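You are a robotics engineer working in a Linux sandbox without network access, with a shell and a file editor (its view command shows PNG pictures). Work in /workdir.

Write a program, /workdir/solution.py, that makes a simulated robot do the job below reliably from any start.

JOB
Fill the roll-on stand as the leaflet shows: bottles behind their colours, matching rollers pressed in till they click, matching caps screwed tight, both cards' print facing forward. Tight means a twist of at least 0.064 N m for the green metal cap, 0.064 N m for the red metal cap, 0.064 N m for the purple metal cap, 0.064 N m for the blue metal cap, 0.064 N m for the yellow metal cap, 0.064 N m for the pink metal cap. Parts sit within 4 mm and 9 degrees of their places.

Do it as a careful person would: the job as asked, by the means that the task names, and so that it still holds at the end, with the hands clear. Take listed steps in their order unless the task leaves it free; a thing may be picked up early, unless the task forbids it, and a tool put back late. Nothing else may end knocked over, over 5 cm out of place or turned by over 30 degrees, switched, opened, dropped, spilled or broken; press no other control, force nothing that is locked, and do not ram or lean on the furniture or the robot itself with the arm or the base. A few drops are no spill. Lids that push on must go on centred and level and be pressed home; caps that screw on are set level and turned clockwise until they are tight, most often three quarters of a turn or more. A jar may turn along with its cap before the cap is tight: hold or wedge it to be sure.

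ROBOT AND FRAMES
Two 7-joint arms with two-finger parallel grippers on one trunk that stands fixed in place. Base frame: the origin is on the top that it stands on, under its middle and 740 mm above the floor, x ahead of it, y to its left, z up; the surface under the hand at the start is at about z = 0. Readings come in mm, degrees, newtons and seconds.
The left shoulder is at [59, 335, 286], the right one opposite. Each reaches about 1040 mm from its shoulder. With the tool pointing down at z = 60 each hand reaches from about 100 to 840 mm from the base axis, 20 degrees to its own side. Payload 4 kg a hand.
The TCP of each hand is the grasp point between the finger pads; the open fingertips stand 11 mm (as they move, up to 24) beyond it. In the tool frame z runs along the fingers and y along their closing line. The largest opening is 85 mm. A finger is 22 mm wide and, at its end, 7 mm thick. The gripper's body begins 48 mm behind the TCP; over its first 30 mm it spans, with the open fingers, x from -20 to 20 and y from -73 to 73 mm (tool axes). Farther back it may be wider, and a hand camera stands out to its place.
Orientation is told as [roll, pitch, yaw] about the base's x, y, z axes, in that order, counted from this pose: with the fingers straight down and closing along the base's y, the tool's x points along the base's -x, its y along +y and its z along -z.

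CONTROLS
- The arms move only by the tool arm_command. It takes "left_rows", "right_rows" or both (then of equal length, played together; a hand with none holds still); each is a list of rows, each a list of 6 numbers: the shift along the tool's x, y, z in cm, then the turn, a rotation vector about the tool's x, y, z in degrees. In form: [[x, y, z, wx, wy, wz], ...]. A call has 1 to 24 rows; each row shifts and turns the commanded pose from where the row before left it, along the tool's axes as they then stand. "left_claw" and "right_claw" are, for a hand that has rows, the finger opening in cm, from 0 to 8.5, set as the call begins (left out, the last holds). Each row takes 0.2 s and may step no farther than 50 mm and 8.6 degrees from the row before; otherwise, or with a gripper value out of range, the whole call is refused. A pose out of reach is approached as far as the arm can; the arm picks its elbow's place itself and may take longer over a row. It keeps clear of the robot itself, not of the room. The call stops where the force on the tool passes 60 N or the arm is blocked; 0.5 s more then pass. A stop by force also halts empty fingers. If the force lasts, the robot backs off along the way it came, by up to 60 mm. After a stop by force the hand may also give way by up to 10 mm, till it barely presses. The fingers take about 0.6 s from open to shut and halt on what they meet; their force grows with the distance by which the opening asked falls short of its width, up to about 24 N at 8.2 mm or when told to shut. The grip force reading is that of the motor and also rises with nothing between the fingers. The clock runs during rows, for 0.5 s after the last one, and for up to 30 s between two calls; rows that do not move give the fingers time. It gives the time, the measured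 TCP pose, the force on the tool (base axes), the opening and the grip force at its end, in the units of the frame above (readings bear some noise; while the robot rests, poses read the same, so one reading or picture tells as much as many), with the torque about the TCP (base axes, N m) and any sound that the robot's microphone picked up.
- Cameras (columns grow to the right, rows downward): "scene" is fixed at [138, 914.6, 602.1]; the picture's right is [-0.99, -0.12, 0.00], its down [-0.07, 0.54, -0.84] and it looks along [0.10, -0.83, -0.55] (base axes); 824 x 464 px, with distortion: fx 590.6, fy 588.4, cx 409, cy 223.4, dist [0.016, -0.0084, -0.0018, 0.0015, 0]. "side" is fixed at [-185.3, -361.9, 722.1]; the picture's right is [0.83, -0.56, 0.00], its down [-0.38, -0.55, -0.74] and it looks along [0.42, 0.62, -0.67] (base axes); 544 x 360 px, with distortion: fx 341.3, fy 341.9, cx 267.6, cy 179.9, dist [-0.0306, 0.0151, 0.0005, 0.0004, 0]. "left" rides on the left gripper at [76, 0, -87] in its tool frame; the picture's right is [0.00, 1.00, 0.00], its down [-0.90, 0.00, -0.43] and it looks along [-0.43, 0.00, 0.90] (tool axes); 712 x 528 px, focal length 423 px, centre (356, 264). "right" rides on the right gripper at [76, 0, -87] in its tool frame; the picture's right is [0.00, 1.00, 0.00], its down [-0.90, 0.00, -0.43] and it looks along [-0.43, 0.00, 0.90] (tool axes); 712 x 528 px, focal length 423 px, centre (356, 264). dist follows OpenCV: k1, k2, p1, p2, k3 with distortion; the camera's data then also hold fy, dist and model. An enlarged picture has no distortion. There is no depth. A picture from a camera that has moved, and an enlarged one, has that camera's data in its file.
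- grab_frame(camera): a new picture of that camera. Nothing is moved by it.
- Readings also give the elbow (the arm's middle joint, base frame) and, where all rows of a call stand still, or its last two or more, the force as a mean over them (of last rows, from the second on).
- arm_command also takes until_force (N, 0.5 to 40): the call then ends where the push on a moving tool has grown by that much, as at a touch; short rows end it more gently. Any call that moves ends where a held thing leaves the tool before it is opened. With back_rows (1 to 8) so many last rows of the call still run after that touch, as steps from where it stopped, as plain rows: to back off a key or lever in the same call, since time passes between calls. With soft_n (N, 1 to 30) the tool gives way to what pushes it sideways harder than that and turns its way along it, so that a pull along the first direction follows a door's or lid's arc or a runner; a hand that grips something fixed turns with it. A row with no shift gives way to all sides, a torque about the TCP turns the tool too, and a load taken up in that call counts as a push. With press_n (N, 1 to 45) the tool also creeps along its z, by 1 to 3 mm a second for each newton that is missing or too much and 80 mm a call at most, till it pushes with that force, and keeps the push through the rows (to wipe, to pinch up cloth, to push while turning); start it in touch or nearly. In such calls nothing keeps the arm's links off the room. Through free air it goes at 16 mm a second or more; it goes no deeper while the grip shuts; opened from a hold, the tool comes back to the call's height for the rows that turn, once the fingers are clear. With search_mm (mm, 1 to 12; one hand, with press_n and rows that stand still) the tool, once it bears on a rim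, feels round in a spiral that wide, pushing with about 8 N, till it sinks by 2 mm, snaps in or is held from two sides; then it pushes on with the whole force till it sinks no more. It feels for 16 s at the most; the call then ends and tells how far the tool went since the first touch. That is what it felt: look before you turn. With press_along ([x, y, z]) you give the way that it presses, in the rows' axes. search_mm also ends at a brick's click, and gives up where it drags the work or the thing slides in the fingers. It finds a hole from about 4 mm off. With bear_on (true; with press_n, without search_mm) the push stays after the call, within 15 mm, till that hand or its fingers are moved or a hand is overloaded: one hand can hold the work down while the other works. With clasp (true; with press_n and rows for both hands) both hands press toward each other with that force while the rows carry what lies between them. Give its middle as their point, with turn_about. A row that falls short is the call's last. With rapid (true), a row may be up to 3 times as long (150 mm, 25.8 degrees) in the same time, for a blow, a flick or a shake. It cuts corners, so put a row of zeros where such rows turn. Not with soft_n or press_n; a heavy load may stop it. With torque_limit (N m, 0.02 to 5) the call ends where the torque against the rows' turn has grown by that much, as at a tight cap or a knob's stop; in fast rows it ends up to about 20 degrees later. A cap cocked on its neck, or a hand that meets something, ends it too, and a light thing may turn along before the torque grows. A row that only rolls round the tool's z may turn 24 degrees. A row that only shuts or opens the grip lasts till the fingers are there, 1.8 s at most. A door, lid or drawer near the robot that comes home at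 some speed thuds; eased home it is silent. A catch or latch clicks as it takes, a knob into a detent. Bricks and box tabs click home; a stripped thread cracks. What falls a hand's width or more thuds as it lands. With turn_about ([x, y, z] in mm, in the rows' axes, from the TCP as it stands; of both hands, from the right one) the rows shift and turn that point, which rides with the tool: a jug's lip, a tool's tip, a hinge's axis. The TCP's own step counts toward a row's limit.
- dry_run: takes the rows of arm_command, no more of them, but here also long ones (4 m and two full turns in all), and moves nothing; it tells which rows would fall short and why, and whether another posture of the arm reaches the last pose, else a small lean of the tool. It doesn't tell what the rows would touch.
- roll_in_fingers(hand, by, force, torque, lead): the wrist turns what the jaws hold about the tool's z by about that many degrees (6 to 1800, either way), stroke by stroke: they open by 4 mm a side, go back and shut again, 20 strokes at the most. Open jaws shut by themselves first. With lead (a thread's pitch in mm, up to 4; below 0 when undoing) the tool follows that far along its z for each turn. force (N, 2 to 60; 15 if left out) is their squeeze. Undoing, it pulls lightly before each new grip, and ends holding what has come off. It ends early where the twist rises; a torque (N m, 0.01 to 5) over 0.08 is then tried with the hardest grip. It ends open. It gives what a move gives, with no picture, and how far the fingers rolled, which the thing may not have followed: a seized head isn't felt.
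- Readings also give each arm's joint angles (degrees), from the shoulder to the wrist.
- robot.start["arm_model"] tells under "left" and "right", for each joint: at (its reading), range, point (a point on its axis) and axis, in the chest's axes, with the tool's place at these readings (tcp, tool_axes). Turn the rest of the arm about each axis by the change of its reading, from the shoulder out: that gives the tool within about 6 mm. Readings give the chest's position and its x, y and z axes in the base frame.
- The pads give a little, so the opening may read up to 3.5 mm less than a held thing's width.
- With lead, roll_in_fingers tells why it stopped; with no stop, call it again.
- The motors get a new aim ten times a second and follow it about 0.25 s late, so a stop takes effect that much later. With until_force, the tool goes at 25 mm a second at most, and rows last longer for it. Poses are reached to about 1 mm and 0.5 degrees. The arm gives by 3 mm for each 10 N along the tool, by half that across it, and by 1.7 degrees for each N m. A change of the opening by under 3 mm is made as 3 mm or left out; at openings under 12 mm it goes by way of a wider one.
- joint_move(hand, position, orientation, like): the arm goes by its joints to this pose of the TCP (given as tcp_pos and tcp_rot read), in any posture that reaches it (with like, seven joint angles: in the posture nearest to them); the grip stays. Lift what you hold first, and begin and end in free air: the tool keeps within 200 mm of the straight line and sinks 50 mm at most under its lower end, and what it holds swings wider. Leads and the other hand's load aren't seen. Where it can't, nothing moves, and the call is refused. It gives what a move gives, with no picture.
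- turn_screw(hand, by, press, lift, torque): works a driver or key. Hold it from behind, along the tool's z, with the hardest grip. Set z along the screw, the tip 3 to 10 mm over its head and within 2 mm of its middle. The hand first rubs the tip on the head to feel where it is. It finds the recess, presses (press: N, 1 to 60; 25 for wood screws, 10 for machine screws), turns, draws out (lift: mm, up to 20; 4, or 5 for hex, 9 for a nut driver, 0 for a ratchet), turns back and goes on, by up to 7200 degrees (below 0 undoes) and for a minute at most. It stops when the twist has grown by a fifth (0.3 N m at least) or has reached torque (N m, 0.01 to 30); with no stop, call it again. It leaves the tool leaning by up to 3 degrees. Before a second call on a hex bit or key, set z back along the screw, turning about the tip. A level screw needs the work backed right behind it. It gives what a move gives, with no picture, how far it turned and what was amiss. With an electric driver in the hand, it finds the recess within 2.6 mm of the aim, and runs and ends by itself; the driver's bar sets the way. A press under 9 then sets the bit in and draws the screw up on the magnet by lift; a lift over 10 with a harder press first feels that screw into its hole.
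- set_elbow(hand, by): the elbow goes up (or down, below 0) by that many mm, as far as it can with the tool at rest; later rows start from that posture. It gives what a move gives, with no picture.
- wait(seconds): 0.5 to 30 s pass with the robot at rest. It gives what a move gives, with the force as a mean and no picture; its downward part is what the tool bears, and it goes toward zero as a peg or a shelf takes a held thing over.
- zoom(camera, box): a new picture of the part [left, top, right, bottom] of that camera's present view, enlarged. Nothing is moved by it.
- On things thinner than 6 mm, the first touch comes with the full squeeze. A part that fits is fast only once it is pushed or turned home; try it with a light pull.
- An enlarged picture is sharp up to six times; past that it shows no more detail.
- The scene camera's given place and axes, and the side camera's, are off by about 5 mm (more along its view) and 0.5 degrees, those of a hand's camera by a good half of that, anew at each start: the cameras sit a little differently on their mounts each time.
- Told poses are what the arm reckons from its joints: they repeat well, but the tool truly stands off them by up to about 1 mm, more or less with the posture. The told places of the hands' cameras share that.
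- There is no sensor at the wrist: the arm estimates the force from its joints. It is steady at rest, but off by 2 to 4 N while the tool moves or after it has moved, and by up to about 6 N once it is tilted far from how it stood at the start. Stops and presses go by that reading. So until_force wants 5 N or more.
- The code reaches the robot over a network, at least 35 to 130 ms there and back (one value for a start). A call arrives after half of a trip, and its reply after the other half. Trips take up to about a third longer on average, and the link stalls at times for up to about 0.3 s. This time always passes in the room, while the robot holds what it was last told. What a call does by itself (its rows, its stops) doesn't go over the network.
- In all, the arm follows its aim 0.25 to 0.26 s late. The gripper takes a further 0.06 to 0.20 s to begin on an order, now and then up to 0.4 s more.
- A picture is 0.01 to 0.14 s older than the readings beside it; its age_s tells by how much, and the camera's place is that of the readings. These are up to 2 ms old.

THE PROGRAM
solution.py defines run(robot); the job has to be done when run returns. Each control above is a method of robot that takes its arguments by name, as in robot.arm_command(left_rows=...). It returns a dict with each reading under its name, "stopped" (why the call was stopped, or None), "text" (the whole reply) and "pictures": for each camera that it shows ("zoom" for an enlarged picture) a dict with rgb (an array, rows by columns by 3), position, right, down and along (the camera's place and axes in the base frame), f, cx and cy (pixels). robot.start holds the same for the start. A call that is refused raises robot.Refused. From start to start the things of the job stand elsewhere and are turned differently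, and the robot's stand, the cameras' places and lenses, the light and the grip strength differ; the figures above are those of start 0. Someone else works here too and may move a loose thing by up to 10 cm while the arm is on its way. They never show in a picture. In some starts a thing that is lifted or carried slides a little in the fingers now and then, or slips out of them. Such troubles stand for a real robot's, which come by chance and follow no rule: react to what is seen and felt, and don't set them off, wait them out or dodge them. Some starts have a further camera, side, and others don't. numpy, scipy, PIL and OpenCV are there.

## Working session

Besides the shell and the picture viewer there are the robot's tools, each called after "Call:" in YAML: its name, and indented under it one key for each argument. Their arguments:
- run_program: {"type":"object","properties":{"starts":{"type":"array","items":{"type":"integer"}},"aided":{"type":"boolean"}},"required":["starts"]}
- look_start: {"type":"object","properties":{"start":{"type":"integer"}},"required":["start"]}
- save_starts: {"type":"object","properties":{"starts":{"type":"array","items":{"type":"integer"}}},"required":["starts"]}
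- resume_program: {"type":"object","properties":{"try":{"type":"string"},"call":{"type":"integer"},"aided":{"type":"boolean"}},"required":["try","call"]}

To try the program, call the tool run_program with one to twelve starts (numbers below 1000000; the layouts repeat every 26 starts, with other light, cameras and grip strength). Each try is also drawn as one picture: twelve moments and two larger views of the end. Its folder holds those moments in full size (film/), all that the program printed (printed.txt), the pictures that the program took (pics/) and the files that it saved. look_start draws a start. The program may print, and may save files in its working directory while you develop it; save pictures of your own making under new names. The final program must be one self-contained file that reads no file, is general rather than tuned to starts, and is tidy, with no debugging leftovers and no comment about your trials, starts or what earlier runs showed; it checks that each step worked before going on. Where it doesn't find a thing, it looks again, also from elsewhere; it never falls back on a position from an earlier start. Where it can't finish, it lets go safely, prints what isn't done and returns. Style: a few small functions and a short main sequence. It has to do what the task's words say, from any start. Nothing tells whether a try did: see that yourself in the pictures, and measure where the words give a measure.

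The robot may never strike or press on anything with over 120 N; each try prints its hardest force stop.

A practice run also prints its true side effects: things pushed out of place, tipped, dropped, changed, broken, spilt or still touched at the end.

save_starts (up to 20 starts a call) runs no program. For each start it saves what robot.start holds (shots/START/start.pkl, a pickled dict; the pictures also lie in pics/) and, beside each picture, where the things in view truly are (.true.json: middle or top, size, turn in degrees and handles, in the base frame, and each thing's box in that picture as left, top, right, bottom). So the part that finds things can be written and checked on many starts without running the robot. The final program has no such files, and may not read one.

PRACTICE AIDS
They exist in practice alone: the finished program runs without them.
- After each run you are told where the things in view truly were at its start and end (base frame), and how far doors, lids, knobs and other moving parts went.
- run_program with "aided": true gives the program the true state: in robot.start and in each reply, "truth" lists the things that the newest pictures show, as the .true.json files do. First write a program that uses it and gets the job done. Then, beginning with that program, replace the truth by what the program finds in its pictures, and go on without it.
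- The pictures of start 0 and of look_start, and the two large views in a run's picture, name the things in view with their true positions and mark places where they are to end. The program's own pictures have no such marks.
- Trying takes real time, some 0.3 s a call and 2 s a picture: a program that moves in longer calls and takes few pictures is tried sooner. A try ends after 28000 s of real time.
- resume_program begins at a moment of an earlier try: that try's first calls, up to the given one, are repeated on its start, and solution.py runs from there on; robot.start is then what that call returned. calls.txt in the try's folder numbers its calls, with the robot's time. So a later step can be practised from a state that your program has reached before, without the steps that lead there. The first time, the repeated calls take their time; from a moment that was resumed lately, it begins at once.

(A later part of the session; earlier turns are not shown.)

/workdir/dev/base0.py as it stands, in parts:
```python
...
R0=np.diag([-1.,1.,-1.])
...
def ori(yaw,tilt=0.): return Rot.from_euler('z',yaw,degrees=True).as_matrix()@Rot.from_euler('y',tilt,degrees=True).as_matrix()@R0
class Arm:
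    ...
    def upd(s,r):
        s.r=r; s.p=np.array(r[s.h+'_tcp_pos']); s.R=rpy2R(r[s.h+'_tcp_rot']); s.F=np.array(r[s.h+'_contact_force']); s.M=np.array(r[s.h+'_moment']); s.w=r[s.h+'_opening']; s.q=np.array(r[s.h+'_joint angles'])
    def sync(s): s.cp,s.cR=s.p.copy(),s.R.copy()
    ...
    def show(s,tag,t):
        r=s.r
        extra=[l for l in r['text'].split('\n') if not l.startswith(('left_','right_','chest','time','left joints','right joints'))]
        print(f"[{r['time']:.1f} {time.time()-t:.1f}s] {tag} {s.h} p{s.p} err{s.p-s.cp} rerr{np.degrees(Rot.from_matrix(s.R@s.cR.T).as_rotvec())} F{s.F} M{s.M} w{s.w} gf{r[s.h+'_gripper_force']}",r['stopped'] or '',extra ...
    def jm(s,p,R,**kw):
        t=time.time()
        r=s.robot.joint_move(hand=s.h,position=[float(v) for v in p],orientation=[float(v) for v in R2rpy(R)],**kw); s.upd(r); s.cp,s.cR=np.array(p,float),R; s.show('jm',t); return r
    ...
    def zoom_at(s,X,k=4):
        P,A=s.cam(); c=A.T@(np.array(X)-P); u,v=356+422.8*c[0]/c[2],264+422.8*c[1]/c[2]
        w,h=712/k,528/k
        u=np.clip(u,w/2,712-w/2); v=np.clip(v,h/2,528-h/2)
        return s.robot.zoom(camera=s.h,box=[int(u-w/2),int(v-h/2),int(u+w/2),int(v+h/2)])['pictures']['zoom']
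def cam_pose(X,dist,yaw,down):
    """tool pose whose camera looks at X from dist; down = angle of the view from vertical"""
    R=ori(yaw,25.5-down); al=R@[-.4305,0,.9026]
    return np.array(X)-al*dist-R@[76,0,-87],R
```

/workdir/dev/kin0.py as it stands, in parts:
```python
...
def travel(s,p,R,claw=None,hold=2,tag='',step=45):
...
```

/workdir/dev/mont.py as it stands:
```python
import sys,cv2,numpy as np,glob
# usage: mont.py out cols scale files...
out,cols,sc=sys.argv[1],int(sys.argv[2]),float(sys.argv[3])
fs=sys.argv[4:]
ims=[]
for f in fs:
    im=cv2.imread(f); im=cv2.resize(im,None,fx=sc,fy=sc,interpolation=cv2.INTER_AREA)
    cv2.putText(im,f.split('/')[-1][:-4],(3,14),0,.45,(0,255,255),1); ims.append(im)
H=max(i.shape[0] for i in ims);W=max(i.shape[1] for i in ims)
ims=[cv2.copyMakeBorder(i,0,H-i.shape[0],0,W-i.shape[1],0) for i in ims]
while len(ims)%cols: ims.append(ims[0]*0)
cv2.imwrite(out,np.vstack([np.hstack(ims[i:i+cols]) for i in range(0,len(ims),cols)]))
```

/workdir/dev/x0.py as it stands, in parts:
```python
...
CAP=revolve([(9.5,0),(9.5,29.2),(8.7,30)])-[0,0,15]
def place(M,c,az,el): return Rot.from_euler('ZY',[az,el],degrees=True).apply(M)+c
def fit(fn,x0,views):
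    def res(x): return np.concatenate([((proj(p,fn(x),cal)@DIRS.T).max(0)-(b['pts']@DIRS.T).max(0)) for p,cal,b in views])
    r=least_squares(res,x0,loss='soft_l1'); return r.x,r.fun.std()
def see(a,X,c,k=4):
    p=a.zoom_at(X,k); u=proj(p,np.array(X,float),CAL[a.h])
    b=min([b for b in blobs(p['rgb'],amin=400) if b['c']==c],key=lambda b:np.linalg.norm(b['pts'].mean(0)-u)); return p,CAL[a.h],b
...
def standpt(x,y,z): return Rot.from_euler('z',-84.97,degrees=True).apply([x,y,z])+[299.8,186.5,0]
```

```bash
cd /workdir; sed -n 3,16p runs/008_start0/printed.txt | cut -c1-170; python3 dev/mont.py dev/v.png 3 .7 $(ls runs/008_start0/pics/*zoom.png); tail -3 runs/008_start0/calls.txt
```

```text
[13.8 5.4s]  right p[400.3 180.2 248.9] err[ 0.3  0.2 -1.1] rerr[0.13 0.18 0.2 ] F[-1.6  0.1 -0.9] M[-0.01 -0.3  -0.18] w40.3 gf0.1  
[15.4 1.2s]  right p[444.1 231.9 138.8] err[ 0.1 -0.1 -1.2] rerr[0.03 0.2  0.2 ] F[-2.3 -1.2 -0.1] M[ 0.18 -0.45 -0.03] w40.3 gf0.1  
[16.8 1.0s] fine right p[443.9 232.1  62.5] err[-0.1  0.1 -1.5] rerr[0.03 0.2  0.2 ] F[-1.1 -0.1  0.4] M[ 0.03 -0.39 -0.19] w40.3 gf0.0  
[17.9 0.8s]   corr right p[443.9 232.1  65.5] err[-0.1  0.1  1.5] rerr[ 0.15 -0.33 -0.3 ] F[-1.  -0.2  0.2] M[ 0.12 -0.2  -0.21] w40.3 gf0.1  
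[19.1 1.0s]   corr right p[444.1 232.   62.9] err[ 0.1  0.  -1.1] rerr[0.13 0.18 0.2 ] F[-1.1 -0.7  0.9] M[ 0.21 -0.16 -0.05] w40.3 gf0.1  
[21.2 3.1s] grip right p[444.1 232.   63.1] err[ 0.1  0.  -0.9] rerr[0.13 0.18 0.2 ] F[-1.  -0.8  1.3] M[ 0.22 -0.16 -0.05] w20.0 gf24.1  
[22.2 1.7s]  right p[444.6 232.4 124.2] err[ 0.6  0.4 -0.8] rerr[0.03 0.2  0.2 ] F[ 0.7 -0.7 -1.9] M[ 0.25 -0.04 -0.06] w20.0 gf23.7  
[23.8 2.3s] fine right p[321.3 236.5 108.5] err[-0.19 -0.09 -1.5 ] rerr[-0.01  0.1   0.  ] F[-0.7  0.  -1.4] M[ 0.04 -0.18 -0.31] w20.0 gf24.0  
[24.9 1.6s]   corr right p[322.6 236.5 110.9] err[ 1.11 -0.09  0.9 ] rerr[-0.01  0.1   0.  ] F[-1.1 -0.5 -1.6] M[ 0.13 -0.22 -0.24] w20.0 gf23.7  
[26.0 2.0s]   corr right p[321.  236.8 109.6] err[-0.49  0.21 -0.4 ] rerr[-0.01  0.1   0.  ] F[-1.3 -1.2 -1.8] M[ 0.1  -0.23 -0.15] w20.0 gf23.5  
[28.6 4.0s] down right p[321.6 236.5  71.2] err[ 0.11 -0.09 11.2 ] rerr[-0.01  0.1   0.  ] F[-0.8 -1.   0.4] M[ 0.   -0.17 -0.06] w20.0 gf23.6 stopped in row 2 (right han
[30.3 1.8s] open right p[321.6 236.5  71.2] err[0. 0. 0.] rerr[0. 0. 0.] F[-0.7 -0.5 -0.1] M[ 0.01 -0.18 -0.06] w31.8 gf0.0  
[31.3 1.3s]  right p[321.  236.6 150.3] err[-0.49  0.01  0.3 ] rerr[-0.07 -0.31 -0.  ] F[-1.8 -1.3 -2.3] M[ 0.28 -0.47 -0.21] w31.8 gf0.0  
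[33.3 1.8s]  right p[348.7  50.8 200.6] err[-1.3  0.8  0.6] rerr[ 0.06 -0.31  0.1 ] F[-0.1 -0.4 -0.1] M[ 0.13 -0.1  -0.08] w25.9 gf0.2  
40 55.8 s arm_command
41 55.9 s zoom
42 55.9 s zoom
```

View /workdir/dev/v.png

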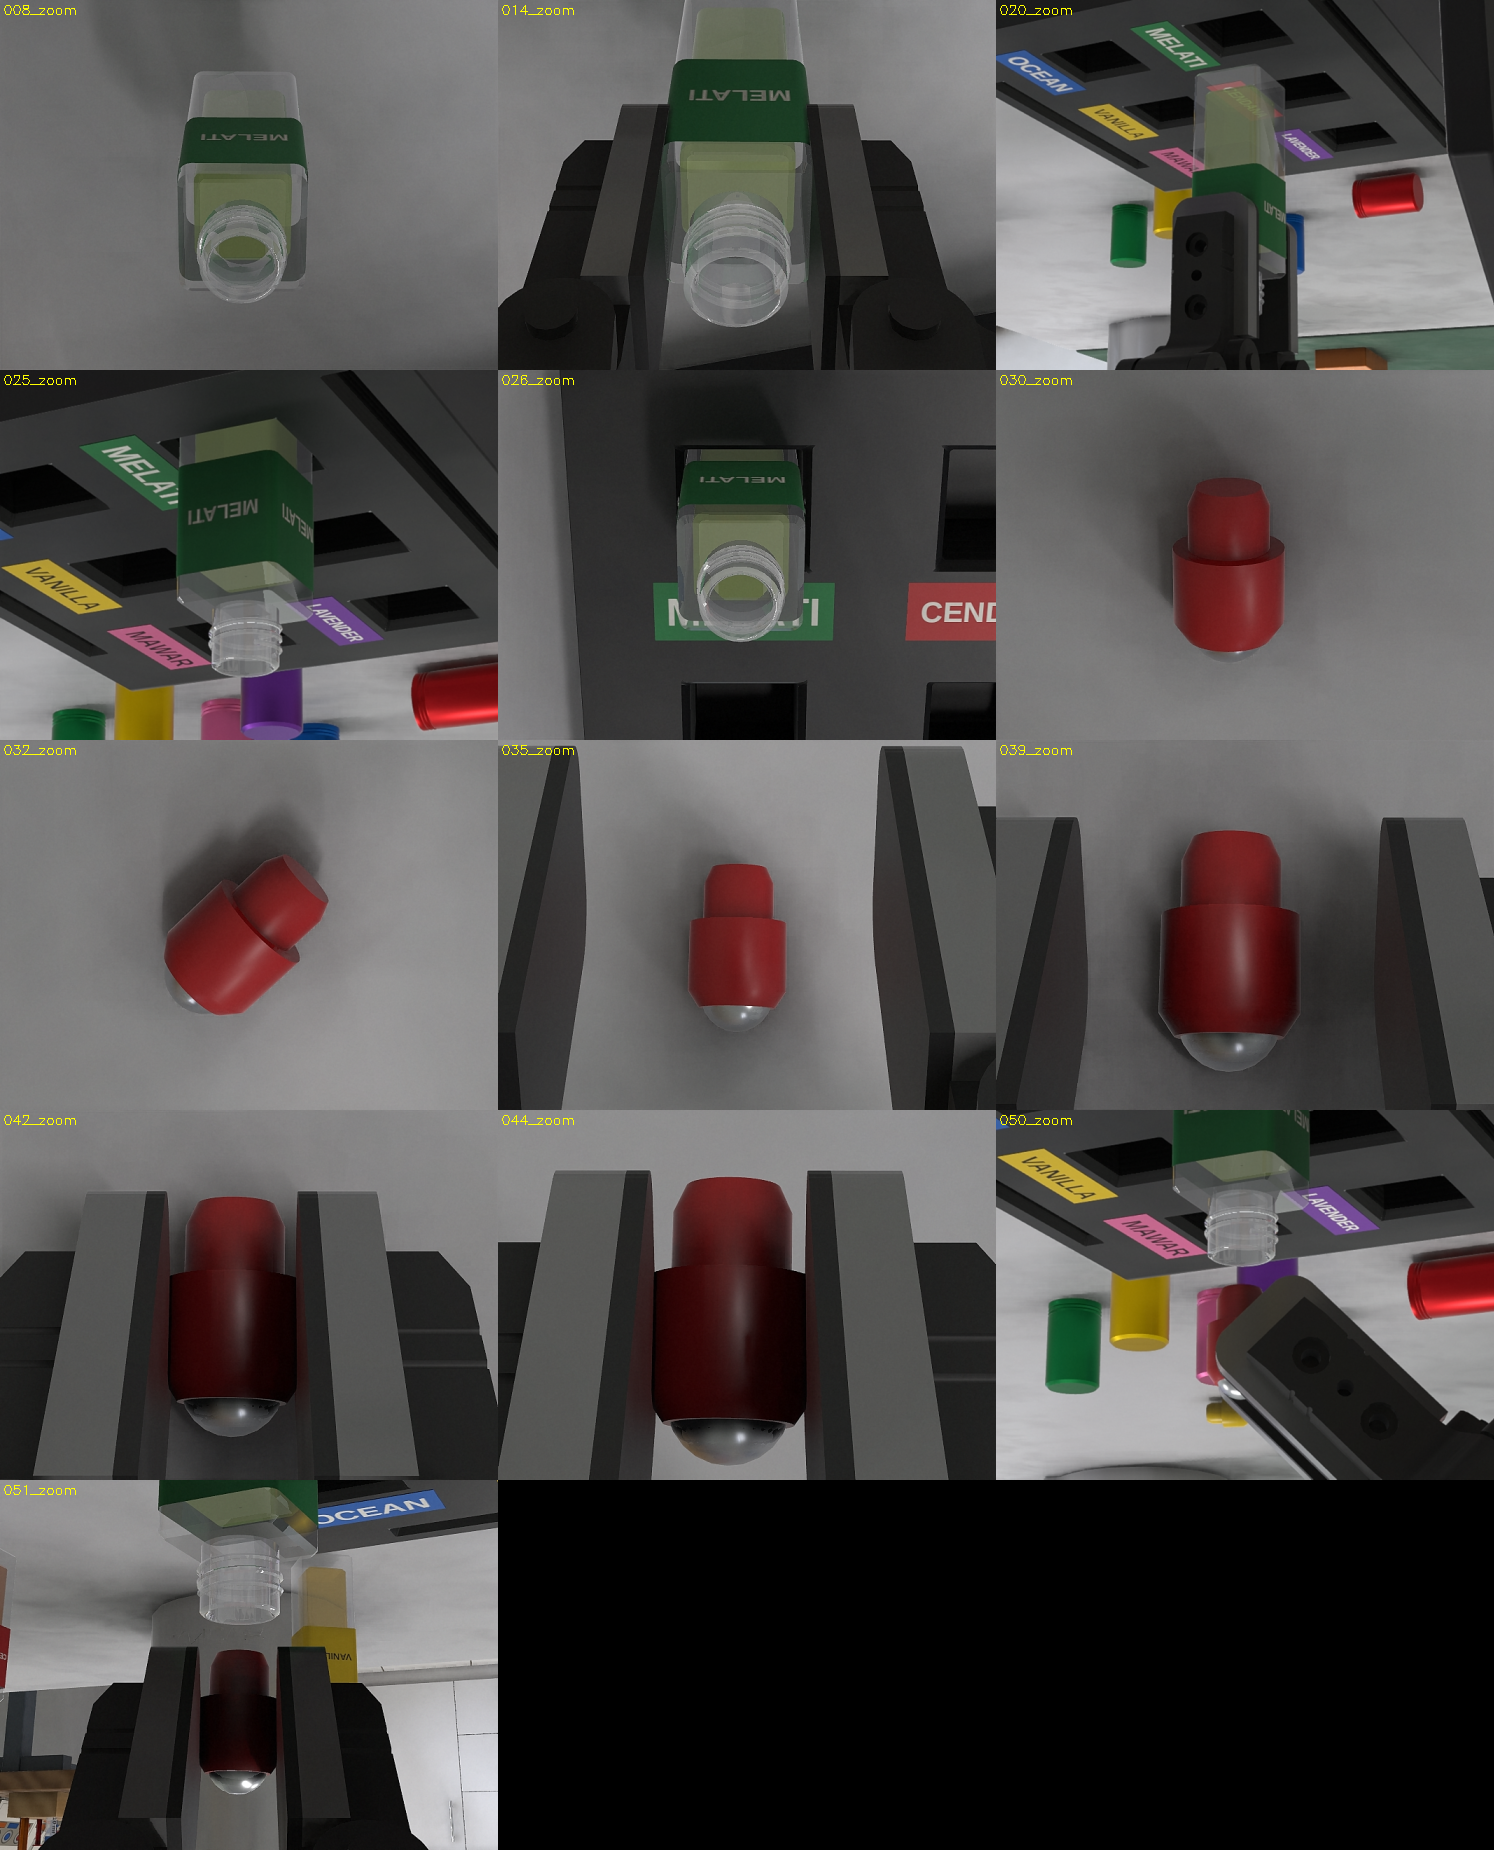

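```bash
cd /workdir; cat > dev/e5.py <<'E'
def run(robot):
    A=Arm(robot,'right'); rng=np.random.default_rng(0)
    A.jm([380,-50,200],ori(-150)); A.go(A.cp,hold=3,tag='rest')
    def go(p,prof,tag):
        d=A.cR.T@(p-A.cp)/10; rows=[[*(d*f).tolist(),0,0,0] for f in prof]
        r=robot.arm_command(right_rows=rows); A.upd(r); A.cp=p; return A.p-p
    P=[np.array([380,-50,200.])+rng.uniform(-35,35,3) for i in range(8)]
    for tag,prof in (('abrupt',[.34,.33,.33]),('abrupt+3',[.34,.33,.33,0,0,0]),('eased',[.15,.3,.3,.15,.07,.03]),('eased+2',[.15,.3,.3,.15,.07,.03,0,0]),('creep',[.15,.3,.3,.15,.05,.02,.01,.01,.005,.005])):
        E=np.array([go(p,prof,tag) for p in P]); print(tag,E.mean(0),E.std(0),np.abs(E).max(0))
    for st in (.3,1.):
      for ax in range(3):
        print('steps',st,ax,[round(float(go(A.cp+np.eye(3)[ax]*st*sg,[1,0],'')[ax]),1) for sg in (1,1,1,1,-1,-1,-1,-1)])
    for k in range(4):
        r=robot.wait(seconds=1); A.upd(r); print(A.p-A.cp)
E
cat dev/base0.py dev/kin0.py dev/e5.py > solution.py
```

```text
(no output)
```

Call:
resume_program:
  try: "runs/003_start0"
  call: 1

```text
start 0: the program ran to its end; ended at 134 s after 94 calls; force stops 0; side effects: none; picture: runs/009_start0/film.png
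truly, at the start (base frame, mm): roll-on stand middle [299.0, 186.0, 16.0], turned -85.0 degrees; green roll-on bottle middle [444.0, 232.0, 34.0], turned -99.0 degrees; red roll-on bottle middle [182.0, 394.0, 34.0], turned -90.0 degrees; purple roll-on bottle middle [240.0, 381.0, 34.0], turned -67.0 degrees; blue roll-on bottle middle [202.0, 451.0, 34.0], turned -83.0 degrees; yellow roll-on bottle middle [129.0, 276.0, 34.0], turned -122.0 degrees; pink roll-on bottle middle [271.0, 429.0, 34.0], turned -86.0 degrees; header card middle [414.0, 400.0, 80.0], turned -95.0 degrees; price card middle [380.0, 403.0, 32.0], turned -95.0 degrees; green roller insert middle [329.0, 337.0, 6.0], turned -130.0 degrees; red roller insert middle [399.0, -119.0, 6.0], turned -135.0 degrees; purple roller insert middle [176.0, 186.0, 6.0], turned 22.0 degrees; blue roller insert middle [196.0, 259.0, 6.0], turned 119.0 degrees; yellow roller insert middle [170.0, -166.0, 6.0], turned 79.0 degrees; pink roller insert middle [106.0, 96.0, 6.0], turned 86.0 degrees; green metal cap middle [167.0, -15.0, 15.0], turned -94.0 degrees
truly, at the end (base frame, mm): roll-on stand middle [299.0, 186.0, 16.0], turned -85.0 degrees; green roll-on bottle middle [444.0, 232.0, 34.0], turned -99.0 degrees; red roll-on bottle middle [182.0, 394.0, 34.0], turned -90.0 degrees; purple roll-on bottle middle [240.0, 381.0, 34.0], turned -67.0 degrees; blue roll-on bottle middle [202.0, 451.0, 34.0], turned -83.0 degrees; yellow roll-on bottle middle [129.0, 276.0, 34.0], turned -122.0 degrees; pink roll-on bottle middle [271.0, 429.0, 34.0], turned -86.0 degrees; header card middle [414.0, 400.0, 80.0], turned -95.0 degrees; price card middle [380.0, 403.0, 32.0], turned -95.0 degrees; green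 roller insert middle [329.0, 337.0, 6.0], turned -130.0 degrees; red roller insert middle [399.0, -119.0, 6.0], turned -135.0 degrees; purple roller insert middle [176.0, 186.0, 6.0], turned 22.0 degrees; blue roller insert middle [196.0, 259.0, 6.0], turned 119.0 degrees; yellow roller insert middle [170.0, -166.0, 6.0], turned 79.0 degrees; pink roller insert middle [106.0, 96.0, 6.0], turned 86.0 degrees; green metal cap middle [167.0, -15.0, 15.0], turned -94.0 degrees
[6.5 5.6s] jm right p[379.8 -49.9 199.3] err[-0.2  0.1 -0.7] rerr[0.  0.  0.1] F[-1.5 -1.2 -0.5] M[ 0.26 -0.44 -0.05] w85.1 gf0.0  
[7.8 1.5s] rest right p[379.9 -49.9 199.4] err[-0.1  0.1 -0.6] rerr[0.  0.  0.1] F[-1.5 -1.3 -0.5] M[ 0.25 -0.44 -0.04] w85.1 gf0.0  
abrupt [ 0.13 -0.31 -0.2 ] [0.29 0.37 0.31] [0.74 0.99 0.6 ]
abrupt+3 [ 0.16 -0.2  -0.35] [0.22 0.33 0.15] [0.54 0.75 0.59]
eased [ 0.22 -0.11 -0.43] [0.2  0.36 0.2 ] [0.44 0.61 0.79]
eased+2 [ 0.21 -0.27 -1.03] [0.23 0.26 0.26] [0.54 0.61 1.6 ]
creep [ 0.22 -0.2  -1.32] [0.33 0.38 0.49] [0.7  0.79 2.3 ]
steps 0.3 0 [0.3, 0.0, 0.1, -0.2, 0.1, 0.4, 0.7, 0.1]
steps 0.3 1 [-0.0, -0.3, -0.6, 0.3, -0.6, -0.2, 0.1, -0.6]
steps 0.3 2 [-2.4, -1.6, -2.0, -2.3, -2.0, -1.7, -1.4, -2.0]
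steps 1.0 0 [0.2, 0.2, 0.2, 0.0, 0.0, 0.1, -0.1, 0.0]
steps 1.0 1 [-0.0, 0.1, -0.1, -0.0, -0.2, -0.0, -0.1, -0.0]
steps 1.0 2 [-2.3, -2.0, -1.9, -2.0, -2.0, -2.0, -2.2, -2.3]
[ 0.1  -0.04 -2.2 ]
[ 0.1  -0.04 -2.2 ]
[ 0.1  -0.04 -2.2 ]
[ 0.1  -0.04 -2.2 ]
```

```bash
cd /workdir; cat > dev/e5.py <<'E'
def run(robot):
    A=Arm(robot,'right'); rng=np.random.default_rng(0)
    A.jm([380,-50,200],ori(-150))
    def go(p,prof):
        d=A.cR.T@(p-A.cp)/10; rows=[[*(d*f).tolist(),0,0,0] for f in prof]
        r=robot.arm_command(right_rows=rows); A.upd(r); A.cp=p; return A.p-p
    f=lambda v:round(float(v),1)
    print('z stairs',[f(go(A.cp+[0,0,.25*sg],[1])[2]) for sg in [1]*10+[-1]*10])
    print('x stairs',[f(go(A.cp+[.25*sg,0,0],[1])[0]) for sg in [1]*10+[-1]*10])
    for tag,prof in (('abrupt',[.5,.5]),('eased+2',[.15,.3,.3,.15,.07,.03,0,0]),('creep',[.15,.3,.3,.15,.05,.02,.01,.01,.005,.005])):
        print(tag,[f(go(A.cp+[0,0,sg],prof)[2]) for sg in [30,-30]*4])
    print('z 1.5 + holds',[f(go(A.cp+[0,0,1.5*sg],[1,0,0])[2]) for sg in [1,-1,1,-1,1,1,-1,-1]])
    o=[]
    for sg in [1]*6+[-1]*6:
        R=ori(0.15*sg)@R0.T@A.cR; r=robot.arm_command(right_rows=[[0,0,0,0,0,-.15*sg]]); A.upd(r); A.cR=R; o.append(f(Rot.from_matrix(A.R@R.T).as_rotvec(degrees=True)[2]))
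    print('yaw',o)
    print(r['text'][-200:])
E
cat dev/base0.py dev/kin0.py dev/e5.py > solution.py
```

```text
(no output)
```

Call:
resume_program:
  try: "runs/003_start0"
  call: 1

```text
start 0: the program ran to its end; ended at 99 s after 85 calls; force stops 0; side effects: none; picture: runs/010_start0/film.png
truly, at the start (base frame, mm): roll-on stand middle [299.0, 186.0, 16.0], turned -85.0 degrees; green roll-on bottle middle [444.0, 232.0, 34.0], turned -99.0 degrees; red roll-on bottle middle [182.0, 394.0, 34.0], turned -90.0 degrees; purple roll-on bottle middle [240.0, 381.0, 34.0], turned -67.0 degrees; blue roll-on bottle middle [202.0, 451.0, 34.0], turned -83.0 degrees; yellow roll-on bottle middle [129.0, 276.0, 34.0], turned -122.0 degrees; pink roll-on bottle middle [271.0, 429.0, 34.0], turned -86.0 degrees; header card middle [414.0, 400.0, 80.0], turned -95.0 degrees; price card middle [380.0, 403.0, 32.0], turned -95.0 degrees; green roller insert middle [329.0, 337.0, 6.0], turned -130.0 degrees; red roller insert middle [399.0, -119.0, 6.0], turned -135.0 degrees; purple roller insert middle [176.0, 186.0, 6.0], turned 22.0 degrees; blue roller insert middle [196.0, 259.0, 6.0], turned 119.0 degrees; yellow roller insert middle [170.0, -166.0, 6.0], turned 79.0 degrees; pink roller insert middle [106.0, 96.0, 6.0], turned 86.0 degrees; green metal cap middle [167.0, -15.0, 15.0], turned -94.0 degrees
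truly, at the end (base frame, mm): roll-on stand middle [299.0, 186.0, 16.0], turned -85.0 degrees; green roll-on bottle middle [444.0, 232.0, 34.0], turned -99.0 degrees; red roll-on bottle middle [182.0, 394.0, 34.0], turned -90.0 degrees; purple roll-on bottle middle [240.0, 381.0, 34.0], turned -67.0 degrees; blue roll-on bottle middle [202.0, 451.0, 34.0], turned -83.0 degrees; yellow roll-on bottle middle [129.0, 276.0, 34.0], turned -122.0 degrees; pink roll-on bottle middle [271.0, 429.0, 34.0], turned -86.0 degrees; header card middle [414.0, 400.0, 80.0], turned -95.0 degrees; price card middle [380.0, 403.0, 32.0], turned -95.0 degrees; green roller insert middle [329.0, 337.0, 6.0], turned -130.0 degrees; red roller insert middle [399.0, -119.0, 6.0], turned -135.0 degrees; purple roller insert middle [176.0, 186.0, 6.0], turned 22.0 degrees; blue roller insert middle [196.0, 259.0, 6.0], turned 119.0 degrees; yellow roller insert middle [170.0, -166.0, 6.0], turned 79.0 degrees; pink roller insert middle [106.0, 96.0, 6.0], turned 86.0 degrees; green metal cap middle [167.0, -15.0, 15.0], turned -94.0 degrees
[6.5 3.7s] jm right p[379.8 -49.9 199.3] err[-0.2  0.1 -0.7] rerr[0.  0.  0.1] F[-1.5 -1.2 -0.5] M[ 0.26 -0.44 -0.05] w85.1 gf0.0  
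z stairs [0.3, 0.0, -0.2, -0.5, -0.8, 0.0, -0.3, -0.6, -0.8, -1.1, -0.8, -0.6, -0.3, -0.1, 0.2, -0.8, -0.4, -0.2, 0.1, 0.3]
x stairs [-0.4, -0.7, 0.1, -0.1, -0.4, -0.6, 0.1, -0.3, -0.4, -0.7, -0.6, -0.3, 0.1, 0.2, -0.6, -0.3, -0.1, 0.2, -0.2, 0.3]
abrupt [0.5, -0.1, 0.5, -0.4, 0.6, -0.2, 0.0, -0.3]
eased+2 [0.3, -0.2, 0.0, 0.4, -0.1, 0.7, -0.2, 0.4]
creep [0.2, 0.4, 0.2, -0.5, 0.3, -0.6, -0.7, -0.1]
z 1.5 + holds [-0.1, 0.0, -0.2, 0.3, -0.3, 0.1, -0.3, 0.0]
yaw [-0.0, -0.2, 0.2, -0.0, -0.2, -0.3, -0.1, -0.0, 0.1, -0.2, -0.0, 0.1]
]
right_elbow: [101.0, -109.0, 642.0]
right joints allow a turn about the tool's z of: [230.0, -180.0]
chest position: [0.0, 0.1, 285.8]
chest axes: [[1.0, 0.0, 0.0], [0.0, 1.0, 0.0], [0.0, 0.0, 1.0]]
```

```bash
cd /workdir; cat > dev/e6.py <<'E'
def run(robot):
    L,A=Arm(robot,'left'),Arm(robot,'right'); K=standpt(-48,26,0)
    p0=A.p.copy()
    A.go(p0-[0,0,5],hold=2)
    for i in range(6,17):
        A.go(p0-[0,0,i],hold=2,tag=f'bottom {82-i}')
        if i in (8,10,12,14): L.zoom_at(K+[0,0,80],6)
        if A.F[2]>14: break
    A.go(A.cp+[0,0,1],hold=1)
    A.go(A.cp,claw=24,hold=3); L.zoom_at(K+[0,0,80],6)
    A.go(A.cp-A.cR[:,2]*40); L.zoom_at(K+[0,0,80],6)
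    A.travel(K+[0,0,135],ori(160),claw=0); A.zoom_at(K+[0,0,80],4)
    A.go(K+[0,0,120],hold=2)
    for z in np.arange(118,102,-1.):
        A.go(K+[0,0,z],hold=2,tag=f'tip {z-24}')
        if A.F[2]>35: break
    A.go(K+[0,0,150]); L.zoom_at(K+[0,0,80],6)
E
sed -i "s/ rerr{np.degrees(Rot.from_matrix(s.R@s.cR.T).as_rotvec())}//; s/ {time.time()-t:.1f}s\]/]/; s/ {s.h} p{s.p}/ p{s.p.round(1)}/; s/err{s.p-s.cp}/e{(s.p-s.cp).round(1)}/; s/r\['stopped'\] or '',extra/extra/" dev/base0.py
cat dev/base0.py dev/kin0.py dev/vis0.py dev/x0.py dev/e6.py > solution.py
```

```text
(no output)
```

Call:
resume_program:
  try: "runs/008_start0"
  call: 40

```text
start 0: the program ran to its end; ended at 96 s after 42 calls; force stops 0; side effects: none; picture: runs/011_start0/film.png
truly, at the start (base frame, mm): roll-on stand middle [299.0, 186.0, 16.0], turned -85.0 degrees; green roll-on bottle middle [444.0, 232.0, 34.0], turned -99.0 degrees; red roll-on bottle middle [182.0, 394.0, 34.0], turned -90.0 degrees; purple roll-on bottle middle [240.0, 381.0, 34.0], turned -67.0 degrees; blue roll-on bottle middle [202.0, 451.0, 34.0], turned -83.0 degrees; yellow roll-on bottle middle [129.0, 276.0, 34.0], turned -122.0 degrees; pink roll-on bottle middle [271.0, 429.0, 34.0], turned -86.0 degrees; header card middle [414.0, 400.0, 80.0], turned -95.0 degrees; price card middle [380.0, 403.0, 32.0], turned -95.0 degrees; green roller insert middle [329.0, 337.0, 6.0], turned -130.0 degrees; red roller insert middle [399.0, -119.0, 6.0], turned -135.0 degrees; purple roller insert middle [176.0, 186.0, 6.0], turned 22.0 degrees; blue roller insert middle [196.0, 259.0, 6.0], turned 119.0 degrees; yellow roller insert middle [170.0, -166.0, 6.0], turned 79.0 degrees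; pink roller insert middle [106.0, 96.0, 6.0], turned 86.0 degrees; green metal cap middle [167.0, -15.0, 15.0], turned -94.0 degrees
truly, at the end (base frame, mm): roll-on stand middle [299.0, 186.0, 16.0], turned -85.0 degrees; green roll-on bottle middle [322.0, 237.0, 42.0], turned -85.0 degrees; red roll-on bottle middle [182.0, 394.0, 34.0], turned -90.0 degrees; purple roll-on bottle middle [240.0, 381.0, 34.0], turned -67.0 degrees; blue roll-on bottle middle [202.0, 451.0, 34.0], turned -83.0 degrees; yellow roll-on bottle middle [129.0, 276.0, 34.0], turned -122.0 degrees; pink roll-on bottle middle [271.0, 429.0, 34.0], turned -86.0 degrees; header card middle [414.0, 400.0, 80.0], turned -95.0 degrees; price card middle [380.0, 403.0, 32.0], turned -95.0 degrees; green roller insert middle [329.0, 337.0, 6.0], turned -130.0 degrees; red roller insert middle [322.0, 237.0, 78.0], turned -115.0 degrees; purple roller insert middle [176.0, 186.0, 6.0], turned 22.0 degrees; blue roller insert middle [196.0, 259.0, 6.0], turned 119.0 degrees; yellow roller insert middle [170.0, -166.0, 6.0], turned 79.0 degrees; pink roller insert middle [106.0, 96.0, 6.0], turned 86.0 degrees; green metal cap middle [167.0, -15.0, 15.0], turned -94.0 degrees
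68.6] bottom 67 p[339.8 230.   91.8] e[ 0.  -0.2  1.5] F[-2.1 -3.1  1.2] M[ 0.42  0.08 -0.32] w12.6 gf23.8 
[69.8] bottom 66 p[339.9 230.2  91.8] e[0.1 0.  2.5] F[-2.3 -3.4  2.5] M[ 0.44  0.06 -0.34] w12.6 gf23.3 
[70.7]  p[339.9 230.2  91.8] e[0.1 0.  1.5] F[-2.3 -3.3  2.4] M[ 0.44  0.06 -0.34] w12.6 gf23.5 
[72.7]  p[339.8 230.1  91.9] e[ 0.  -0.1  1.6] F[-1.5 -2.7 -1.8] M[ 0.48  0.11 -0.37] w24.1 gf0.1 
[73.5]  p[366.5 220.2 119. ] e[ 0.2 -0.2  0.4] F[-0.9 -2.1  0.1] M[ 0.4   0.03 -0.27] w24.1 gf0.0 
[75.8]  p[321.3 235.7 135.2] e[-0.2 -0.9  0.2] F[-0.5  1.8  0.7] M[-0.07 -0.07 -0.17] w0.0 gf18.4 
[77.0]  p[321.2 236.  120.8] e[-0.3 -0.6  0.8] F[-0.9 -0.6  0.5] M[-0.07 -0.24 -0.05] w0.0 gf18.5 
[78.1] tip 94.0 p[321.7 236.2 118.2] e[ 0.2 -0.4  0.2] F[-0.1 -1.2  1.1] M[ 0.25 -0.07 -0.04] w0.0 gf18.6 
[79.2] tip 93.0 p[321.8 236.1 117. ] e[ 0.3 -0.5  0. ] F[-0.1 -1.3  0.5] M[ 0.15 -0.17 -0.09] w0.0 gf18.5 
[80.4] tip 92.0 p[321.7 236.2 116. ] e[ 0.2 -0.4  0. ] F[ 0.3 -1.3  1.2] M[ 0.1  -0.02 -0.07] w0.0 gf18.8 
[81.5] tip 91.0 p[321.5 236.1 115.2] e[ 0.  -0.5  0.2] F[ 0.9 -0.7  1.5] M[ 0.    0.22 -0.08] w0.0 gf18.5 
[82.7] tip 90.0 p[321.7 236.  113.8] e[ 0.2 -0.6 -0.2] F[ 0.2 -0.6  1.6] M[ 0.1  -0.03 -0.14] w0.0 gf18.3 
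[83.8] tip 89.0 p[321.6 235.9 112.7] e[ 0.1 -0.7 -0.3] F[ 0.8 -0.7  1.2] M[ 0.06  0.15 -0.24] w0.0 gf18.8 
[85.0] tip 88.0 p[321.6 236.1 112.3] e[ 0.1 -0.5  0.3] F[ 0.7 -0.3  2.5] M[ 0.13 -0.01 -0.15] w0.0 gf13.8 
[86.1] tip 87.0 p[321.7 236.1 112.3] e[ 0.2 -0.5  1.3] F[ 0.8 -0.5  3.7] M[ 0.15  0.02 -0.15] w0.0 gf14.3 
[87.2] tip 86.0 p[321.8 236.  112.1] e[ 0.3 -0.6  2.1] F[ 0.6 -0.7  4.8] M[ 0.1   0.01 -0.13] w0.0 gf13.5 
[88.4] tip 85.0 p[321.9 236.4 112.1] e[ 0.4 -0.2  3.1] F[ 0.4 -1.1  6.1] M[ 0.13  0.04 -0.12] w0.0 gf14.2 
[89.5] tip 84.0 p[322.  236.9 112.4] e[0.5 0.3 4.4] F[ 0.2 -1.3  7.3] M[ 0.09 -0.02 -0.12] w0.0 gf13.6 
[90.7] tip 83.0 p[321.7 236.7 112.4] e[0.2 0.1 5.4] F[ 0.7 -1.1  8.2] M[ 0.14  0.03 -0.03] w0.0 gf13.6 
[91.8] tip 82.0 p[322.  236.8 112.3] e[0.5 0.2 6.3] F[ 0.  -1.3  9.4] M[ 0.13  0.   -0.1 ] w0.0 gf13.7 
[92.9] tip 81.0 p[321.9 236.9 112.3] e[0.4 0.3 7.3] F[ 0.3 -1.5 10.7] M[ 0.12 -0.02 -0.1 ] w0.0 gf14.1 
[94.3] tip 80.0 p[321.8 237.  112.3] e[0.3 0.4 8.3] F[ 0.3 -1.9 12.2] M[ 0.11 -0.03 -0.1 ] w0.0 gf13.8 
[95.5] tip 79.0 p[321.9 237.2 112.3] e[0.4 0.6 9.3] F[ 0.1 -2.4 13.5] M[ 0.1  -0.03 -0.1 ] w0.0 gf14.1 
[96.4]  p[321.7 235.6 150.1] e[ 0.2 -1.   0.1] F[-1.7  0.1 -1.3] M[-0.01 -0.4  -0.16] w0.0 gf18.4
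```

```bash
cd /workdir; head -11 runs/011_start0/printed.txt | cut -c1-170; python3 dev/mont.py dev/v.png 4 .5 $(ls runs/011_start0/pics/*zoom.png | tail -8)
```

```text
[57.0]  p[339.7 229.9 100.1] e[-0.1 -0.3 -0.2] F[-2.2 -2.5 -1.1] M[ 0.26  0.1  -0.33] w12.6 gf24.1 
[58.1] bottom 76 p[339.8 229.9  99.2] e[ 0.  -0.3 -0.1] F[-2.2 -2.9 -1.9] M[ 0.3   0.08 -0.41] w12.6 gf23.4 
[59.3] bottom 75 p[339.5 230.1  97.8] e[-0.3 -0.1 -0.5] F[-2.  -2.8 -1.7] M[ 0.37  0.08 -0.25] w12.6 gf24.0 
[60.4] bottom 74 p[339.7 229.9  96.8] e[-0.1 -0.3 -0.5] F[-1.9 -2.1 -1.8] M[ 0.35  0.15 -0.17] w12.6 gf23.8 
[61.6] bottom 73 p[339.7 229.9  95.8] e[-0.1 -0.3 -0.5] F[-1.6 -2.2 -2.2] M[ 0.39  0.16 -0.13] w12.6 gf23.6 
[62.8] bottom 72 p[339.7 229.9  95. ] e[-0.1 -0.3 -0.3] F[-2.2 -2.3 -2.2] M[ 0.46  0.06 -0.11] w12.6 gf24.2 
[63.9] bottom 71 p[339.7 230.   95.1] e[-0.1 -0.2  0.8] F[-2.2 -2.4 -2.3] M[ 0.46  0.06 -0.12] w12.6 gf23.7 
[65.1] bottom 70 p[339.8 230.   94. ] e[ 0.  -0.2  0.7] F[-2.2 -2.8 -2.1] M[ 0.42  0.09 -0.31] w12.6 gf23.7 
[66.3] bottom 69 p[339.7 230.   93. ] e[-0.1 -0.2  0.7] F[-2.  -3.1 -1.8] M[ 0.36  0.01 -0.29] w12.6 gf24.3 
[67.4] bottom 68 p[339.7 230.   91.9] e[-0.1 -0.2  0.6] F[-2.1 -3.2 -1. ] M[ 0.41  0.05 -0.34] w12.6 gf23.8 
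[68.6] bottom 67 p[339.8 230.   91.8] e[ 0.  -0.2  1.5] F[-2.1 -3.1  1.2] M[ 0.42  0.08 -0.32] w12.6 gf23.8 
```

View /workdir/dev/v.png

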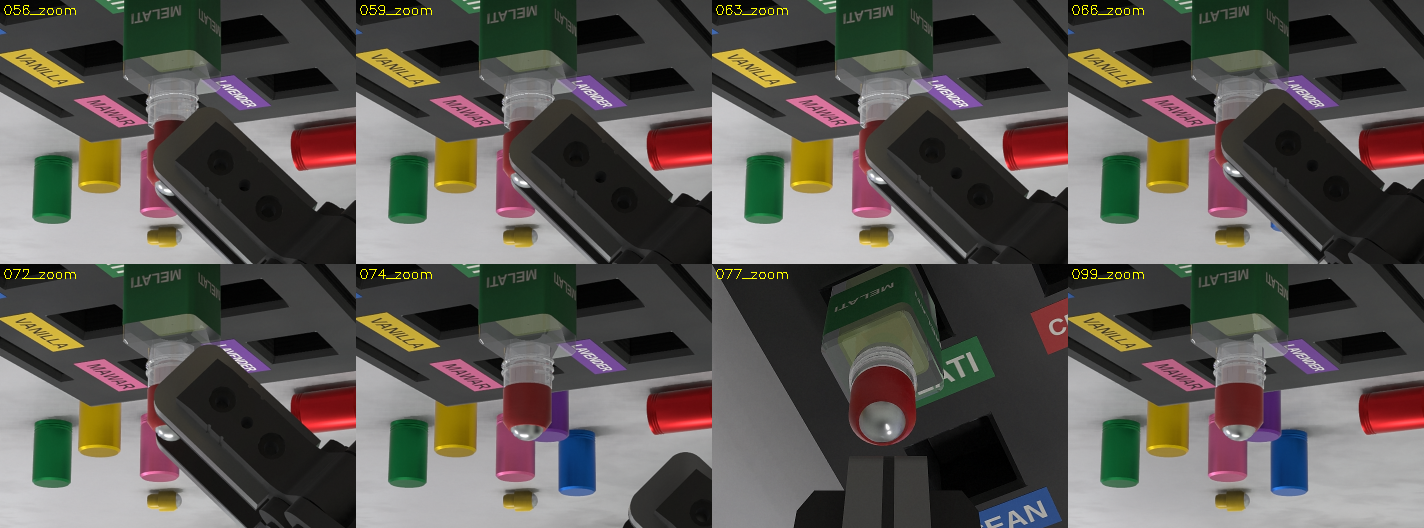

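```bash
cd /workdir; cat > dev/e7.py <<'E'
def run(robot):
    L,A=Arm(robot,'left'),Arm(robot,'right'); K=standpt(-48,26,0)
    A.jm(K+[0,0,150],ori(160))
    A.go(K+[0,0,115],hold=1)
    for f in (18,24,30):
        A.go(A.cp,hold=6,press_n=f,tag=f'press {f}'); A.sync()
    L.zoom_at(K+[0,0,80],6)
    A.jm(K+[0,0,160],ori(160))
    X=np.array([167,-15,15.]); V=[]
    A.travel(X+[0,0,150],ori(-150),claw=36)
    A.travel(*cam_pose(X,200,-150,20)); V.append(see(A,X,'green',5))
    A.travel(*cam_pose(X,200,-90,20)); V.append(see(A,X,'green',5))
    x,e=fit(lambda x:place(CAP,x[:3],0,0),X,V); print('cap',x,e)
    A.travel([x[0],x[1],100],ori(-100)); A.go([x[0],x[1],35],hold=2); A.go(A.cp,claw=0,hold=4,tag='grip'); A.zoom_at(X,3)
    A.go([x[0],x[1],150]); A.travel(K+[0,0,150],ori(-100)); A.go(K+[0,0,112],hold=2,tag='over'); L.zoom_at(K+[0,0,80],6)
    A.go(K+[0,0,75],until_force=5,tag='touch'); print('cap bottom',A.p[2]-35); L.zoom_at(K+[0,0,80],6)
    for k in range(18):
        A.go(A.cp,ori(-100-20*(k+1)) if k<14 else ori(-380-5*(k-13)),hold=2,tag=f'turn {20*k+20}',press_n=5)
        A.cp[2]=A.p[2]
        if k%5==4: L.zoom_at(K+[0,0,80],6)
        if abs(A.M[2])>.6: break
    L.zoom_at(K+[0,0,80],3)
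E
cat dev/base0.py dev/kin0.py dev/vis0.py dev/x0.py dev/e7.py > solution.py; tail -2 runs/011_start0/calls.txt
```

```text
81 96.4 s arm_command
82 96.4 s zoom
```

Call:
resume_program:
  try: "runs/011_start0"
  call: 81

```text
start 0: the program ran to its end; ended at 145 s after 44 calls; force stops 0; side effects: rollon green is still touched; rollon cap green is still touched; picture: runs/012_start0/film.png
truly, at the start (base frame, mm): roll-on stand middle [299.0, 186.0, 16.0], turned -85.0 degrees; green roll-on bottle middle [444.0, 232.0, 34.0], turned -99.0 degrees; red roll-on bottle middle [182.0, 394.0, 34.0], turned -90.0 degrees; purple roll-on bottle middle [240.0, 381.0, 34.0], turned -67.0 degrees; blue roll-on bottle middle [202.0, 451.0, 34.0], turned -83.0 degrees; yellow roll-on bottle middle [129.0, 276.0, 34.0], turned -122.0 degrees; pink roll-on bottle middle [271.0, 429.0, 34.0], turned -86.0 degrees; header card middle [414.0, 400.0, 80.0], turned -95.0 degrees; price card middle [380.0, 403.0, 32.0], turned -95.0 degrees; green roller insert middle [329.0, 337.0, 6.0], turned -130.0 degrees; red roller insert middle [399.0, -119.0, 6.0], turned -135.0 degrees; purple roller insert middle [176.0, 186.0, 6.0], turned 22.0 degrees; blue roller insert middle [196.0, 259.0, 6.0], turned 119.0 degrees; yellow roller insert middle [170.0, -166.0, 6.0], turned 79.0 degrees; pink roller insert middle [106.0, 96.0, 6.0], turned 86.0 degrees; green metal cap middle [167.0, -15.0, 15.0], turned -94.0 degrees
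truly, at the end (base frame, mm): roll-on stand middle [312.0, 196.0, 16.0], turned -87.0 degrees; green roll-on bottle middle [332.0, 244.0, 54.0], turned -86.0 degrees; red roll-on bottle middle [182.0, 394.0, 34.0], turned -90.0 degrees; purple roll-on bottle middle [240.0, 381.0, 34.0], turned -67.0 degrees; blue roll-on bottle middle [202.0, 451.0, 34.0], turned -83.0 degrees; yellow roll-on bottle middle [129.0, 276.0, 34.0], turned -122.0 degrees; pink roll-on bottle middle [271.0, 429.0, 34.0], turned -86.0 degrees; header card middle [414.0, 400.0, 80.0], turned -95.0 degrees; price card middle [380.0, 403.0, 32.0], turned -95.0 degrees; green roller insert middle [329.0, 337.0, 6.0], turned -130.0 degrees; red roller insert middle [327.0, 240.0, 90.0], turned -119.0 degrees; purple roller insert middle [176.0, 186.0, 6.0], turned 22.0 degrees; blue roller insert middle [196.0, 259.0, 6.0], turned 119.0 degrees; yellow roller insert middle [170.0, -166.0, 6.0], turned 79.0 degrees; pink roller insert middle [106.0, 96.0, 6.0], turned 86.0 degrees; green metal cap middle [327.0, 240.0, 94.0], turned 35.0 degrees
.13] w18.5 gf24.4 
[131.6] turn 120 p[322.1 237.  102.1] e[-0.2 -0.2 -0.1] F[-1.8  0.   4.6] M[-0.14 -0.31 -0.23] w18.5 gf23.7 
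[133.2] turn 140 p[321.9 237.1 102. ] e[-0.4 -0.1 -0.1] F[-1.5 -1.6  5. ] M[ 0.2  -0.41 -0.16] w18.5 gf24.3 
[134.7] turn 160 p[321.9 237.1 101.9] e[-0.4 -0.1 -0.1] F[-1.7 -1.3  5.9] M[ 0.17 -0.33 -0.11] w18.5 gf23.9 
[136.2] turn 180 p[322.  236.9 101.8] e[-0.3 -0.3 -0.1] F[-0.1 -0.5  5.1] M[ 0.16 -0.22 -0.17] w18.5 gf23.9 
[137.8] turn 200 p[322.  236.8 101.7] e[-0.3 -0.4 -0.1] F[-0.4 -1.5  4.4] M[ 0.28 -0.17 -0.09] w18.5 gf23.4 
[139.4] turn 220 p[321.4 236.5 101.7] e[-0.9 -0.7  0. ] F[-2.5 -1.9  3.8] M[ 0.04 -0.32 -0.19] w18.5 gf24.2 
[140.2] turn 240 p[321.7 236.1 100.3] e[-0.6 -1.1 -1.4] F[-2.1 -1.5  1.1] M[-0.01 -0.45 -0.18] w18.1 gf24.3 ['right hand out of reach, approached as far as the arm can: row 1 (row 1: joint 7 at its end (1 is at the shoulder); short by 0.0 mm and 1.0 degrees)']
[141.0] turn 260 p[321.4 236.4  99.8] e[-0.9 -0.8 -0.5] F[-2.5 -2.  -0.2] M[-0.06 -0.43 -0.15] w18.1 gf23.9 ['right hand out of reach, approached as far as the arm can: row 1 (row 1: joint 7 at its end (1 is at the shoulder); short by 0.0 mm and 7.0 degrees)']
[141.7] turn 280 p[321.4 236.4  99.8] e[-0.9 -0.8  0. ] F[-2.5 -2.1 -0.4] M[-0.05 -0.43 -0.16] w18.1 gf23.6 ['right hand out of reach, approached as far as the arm can: row 1 (row 1: joint 7 at its end (1 is at the shoulder); short by 0.0 mm and 7.0 degrees)']
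[142.4] turn 300 p[321.7 236.6 100.4] e[-0.6 -0.6  0.6] F[-1.8 -0.3 -0.7] M[ 0.   -0.44 -0.19] w18.1 gf24.2 ['right hand out of reach, approached as far as the arm can: row 1 (row 1: joint 7 at its end (1 is at the shoulder); short by 0.0 mm and 5.0 degrees)']
[143.2] turn 320 p[321.7 236.6 100.6] e[-0.6 -0.6  0.2] F[-1.7 -0.4 -0.6] M[ 0.01 -0.45 -0.18] w18.1 gf23.4 ['right hand out of reach, approached as far as the arm can: row 1 (row 1: joint 7 at its end (1 is at the shoulder); short by 0.0 mm and 5.0 degrees)']
[144.0] turn 340 p[321.7 236.6 100.6] e[-0.6 -0.6  0. ] F[-1.6 -0.3 -0.6] M[-0.01 -0.42 -0.19] w18.1 gf24.0 ['right hand out of reach, approached as far as the arm can: row 1 (row 1: joint 7 at its end (1 is at the shoulder); short by 0.0 mm and 5.0 degrees)']
[144.7] turn 360 p[321.7 236.6 100.6] e[-0.6 -0.6  0. ] F[-1.7 -0.4 -0.5] M[ 0.01 -0.43 -0.19] w18.1 gf23.5 ['right hand out of reach, approached as far as the arm can: row 1 (row 1: joint 7 at its end (1 is at the shoulder); short by 0.0 mm and 5.0 degrees)']
```

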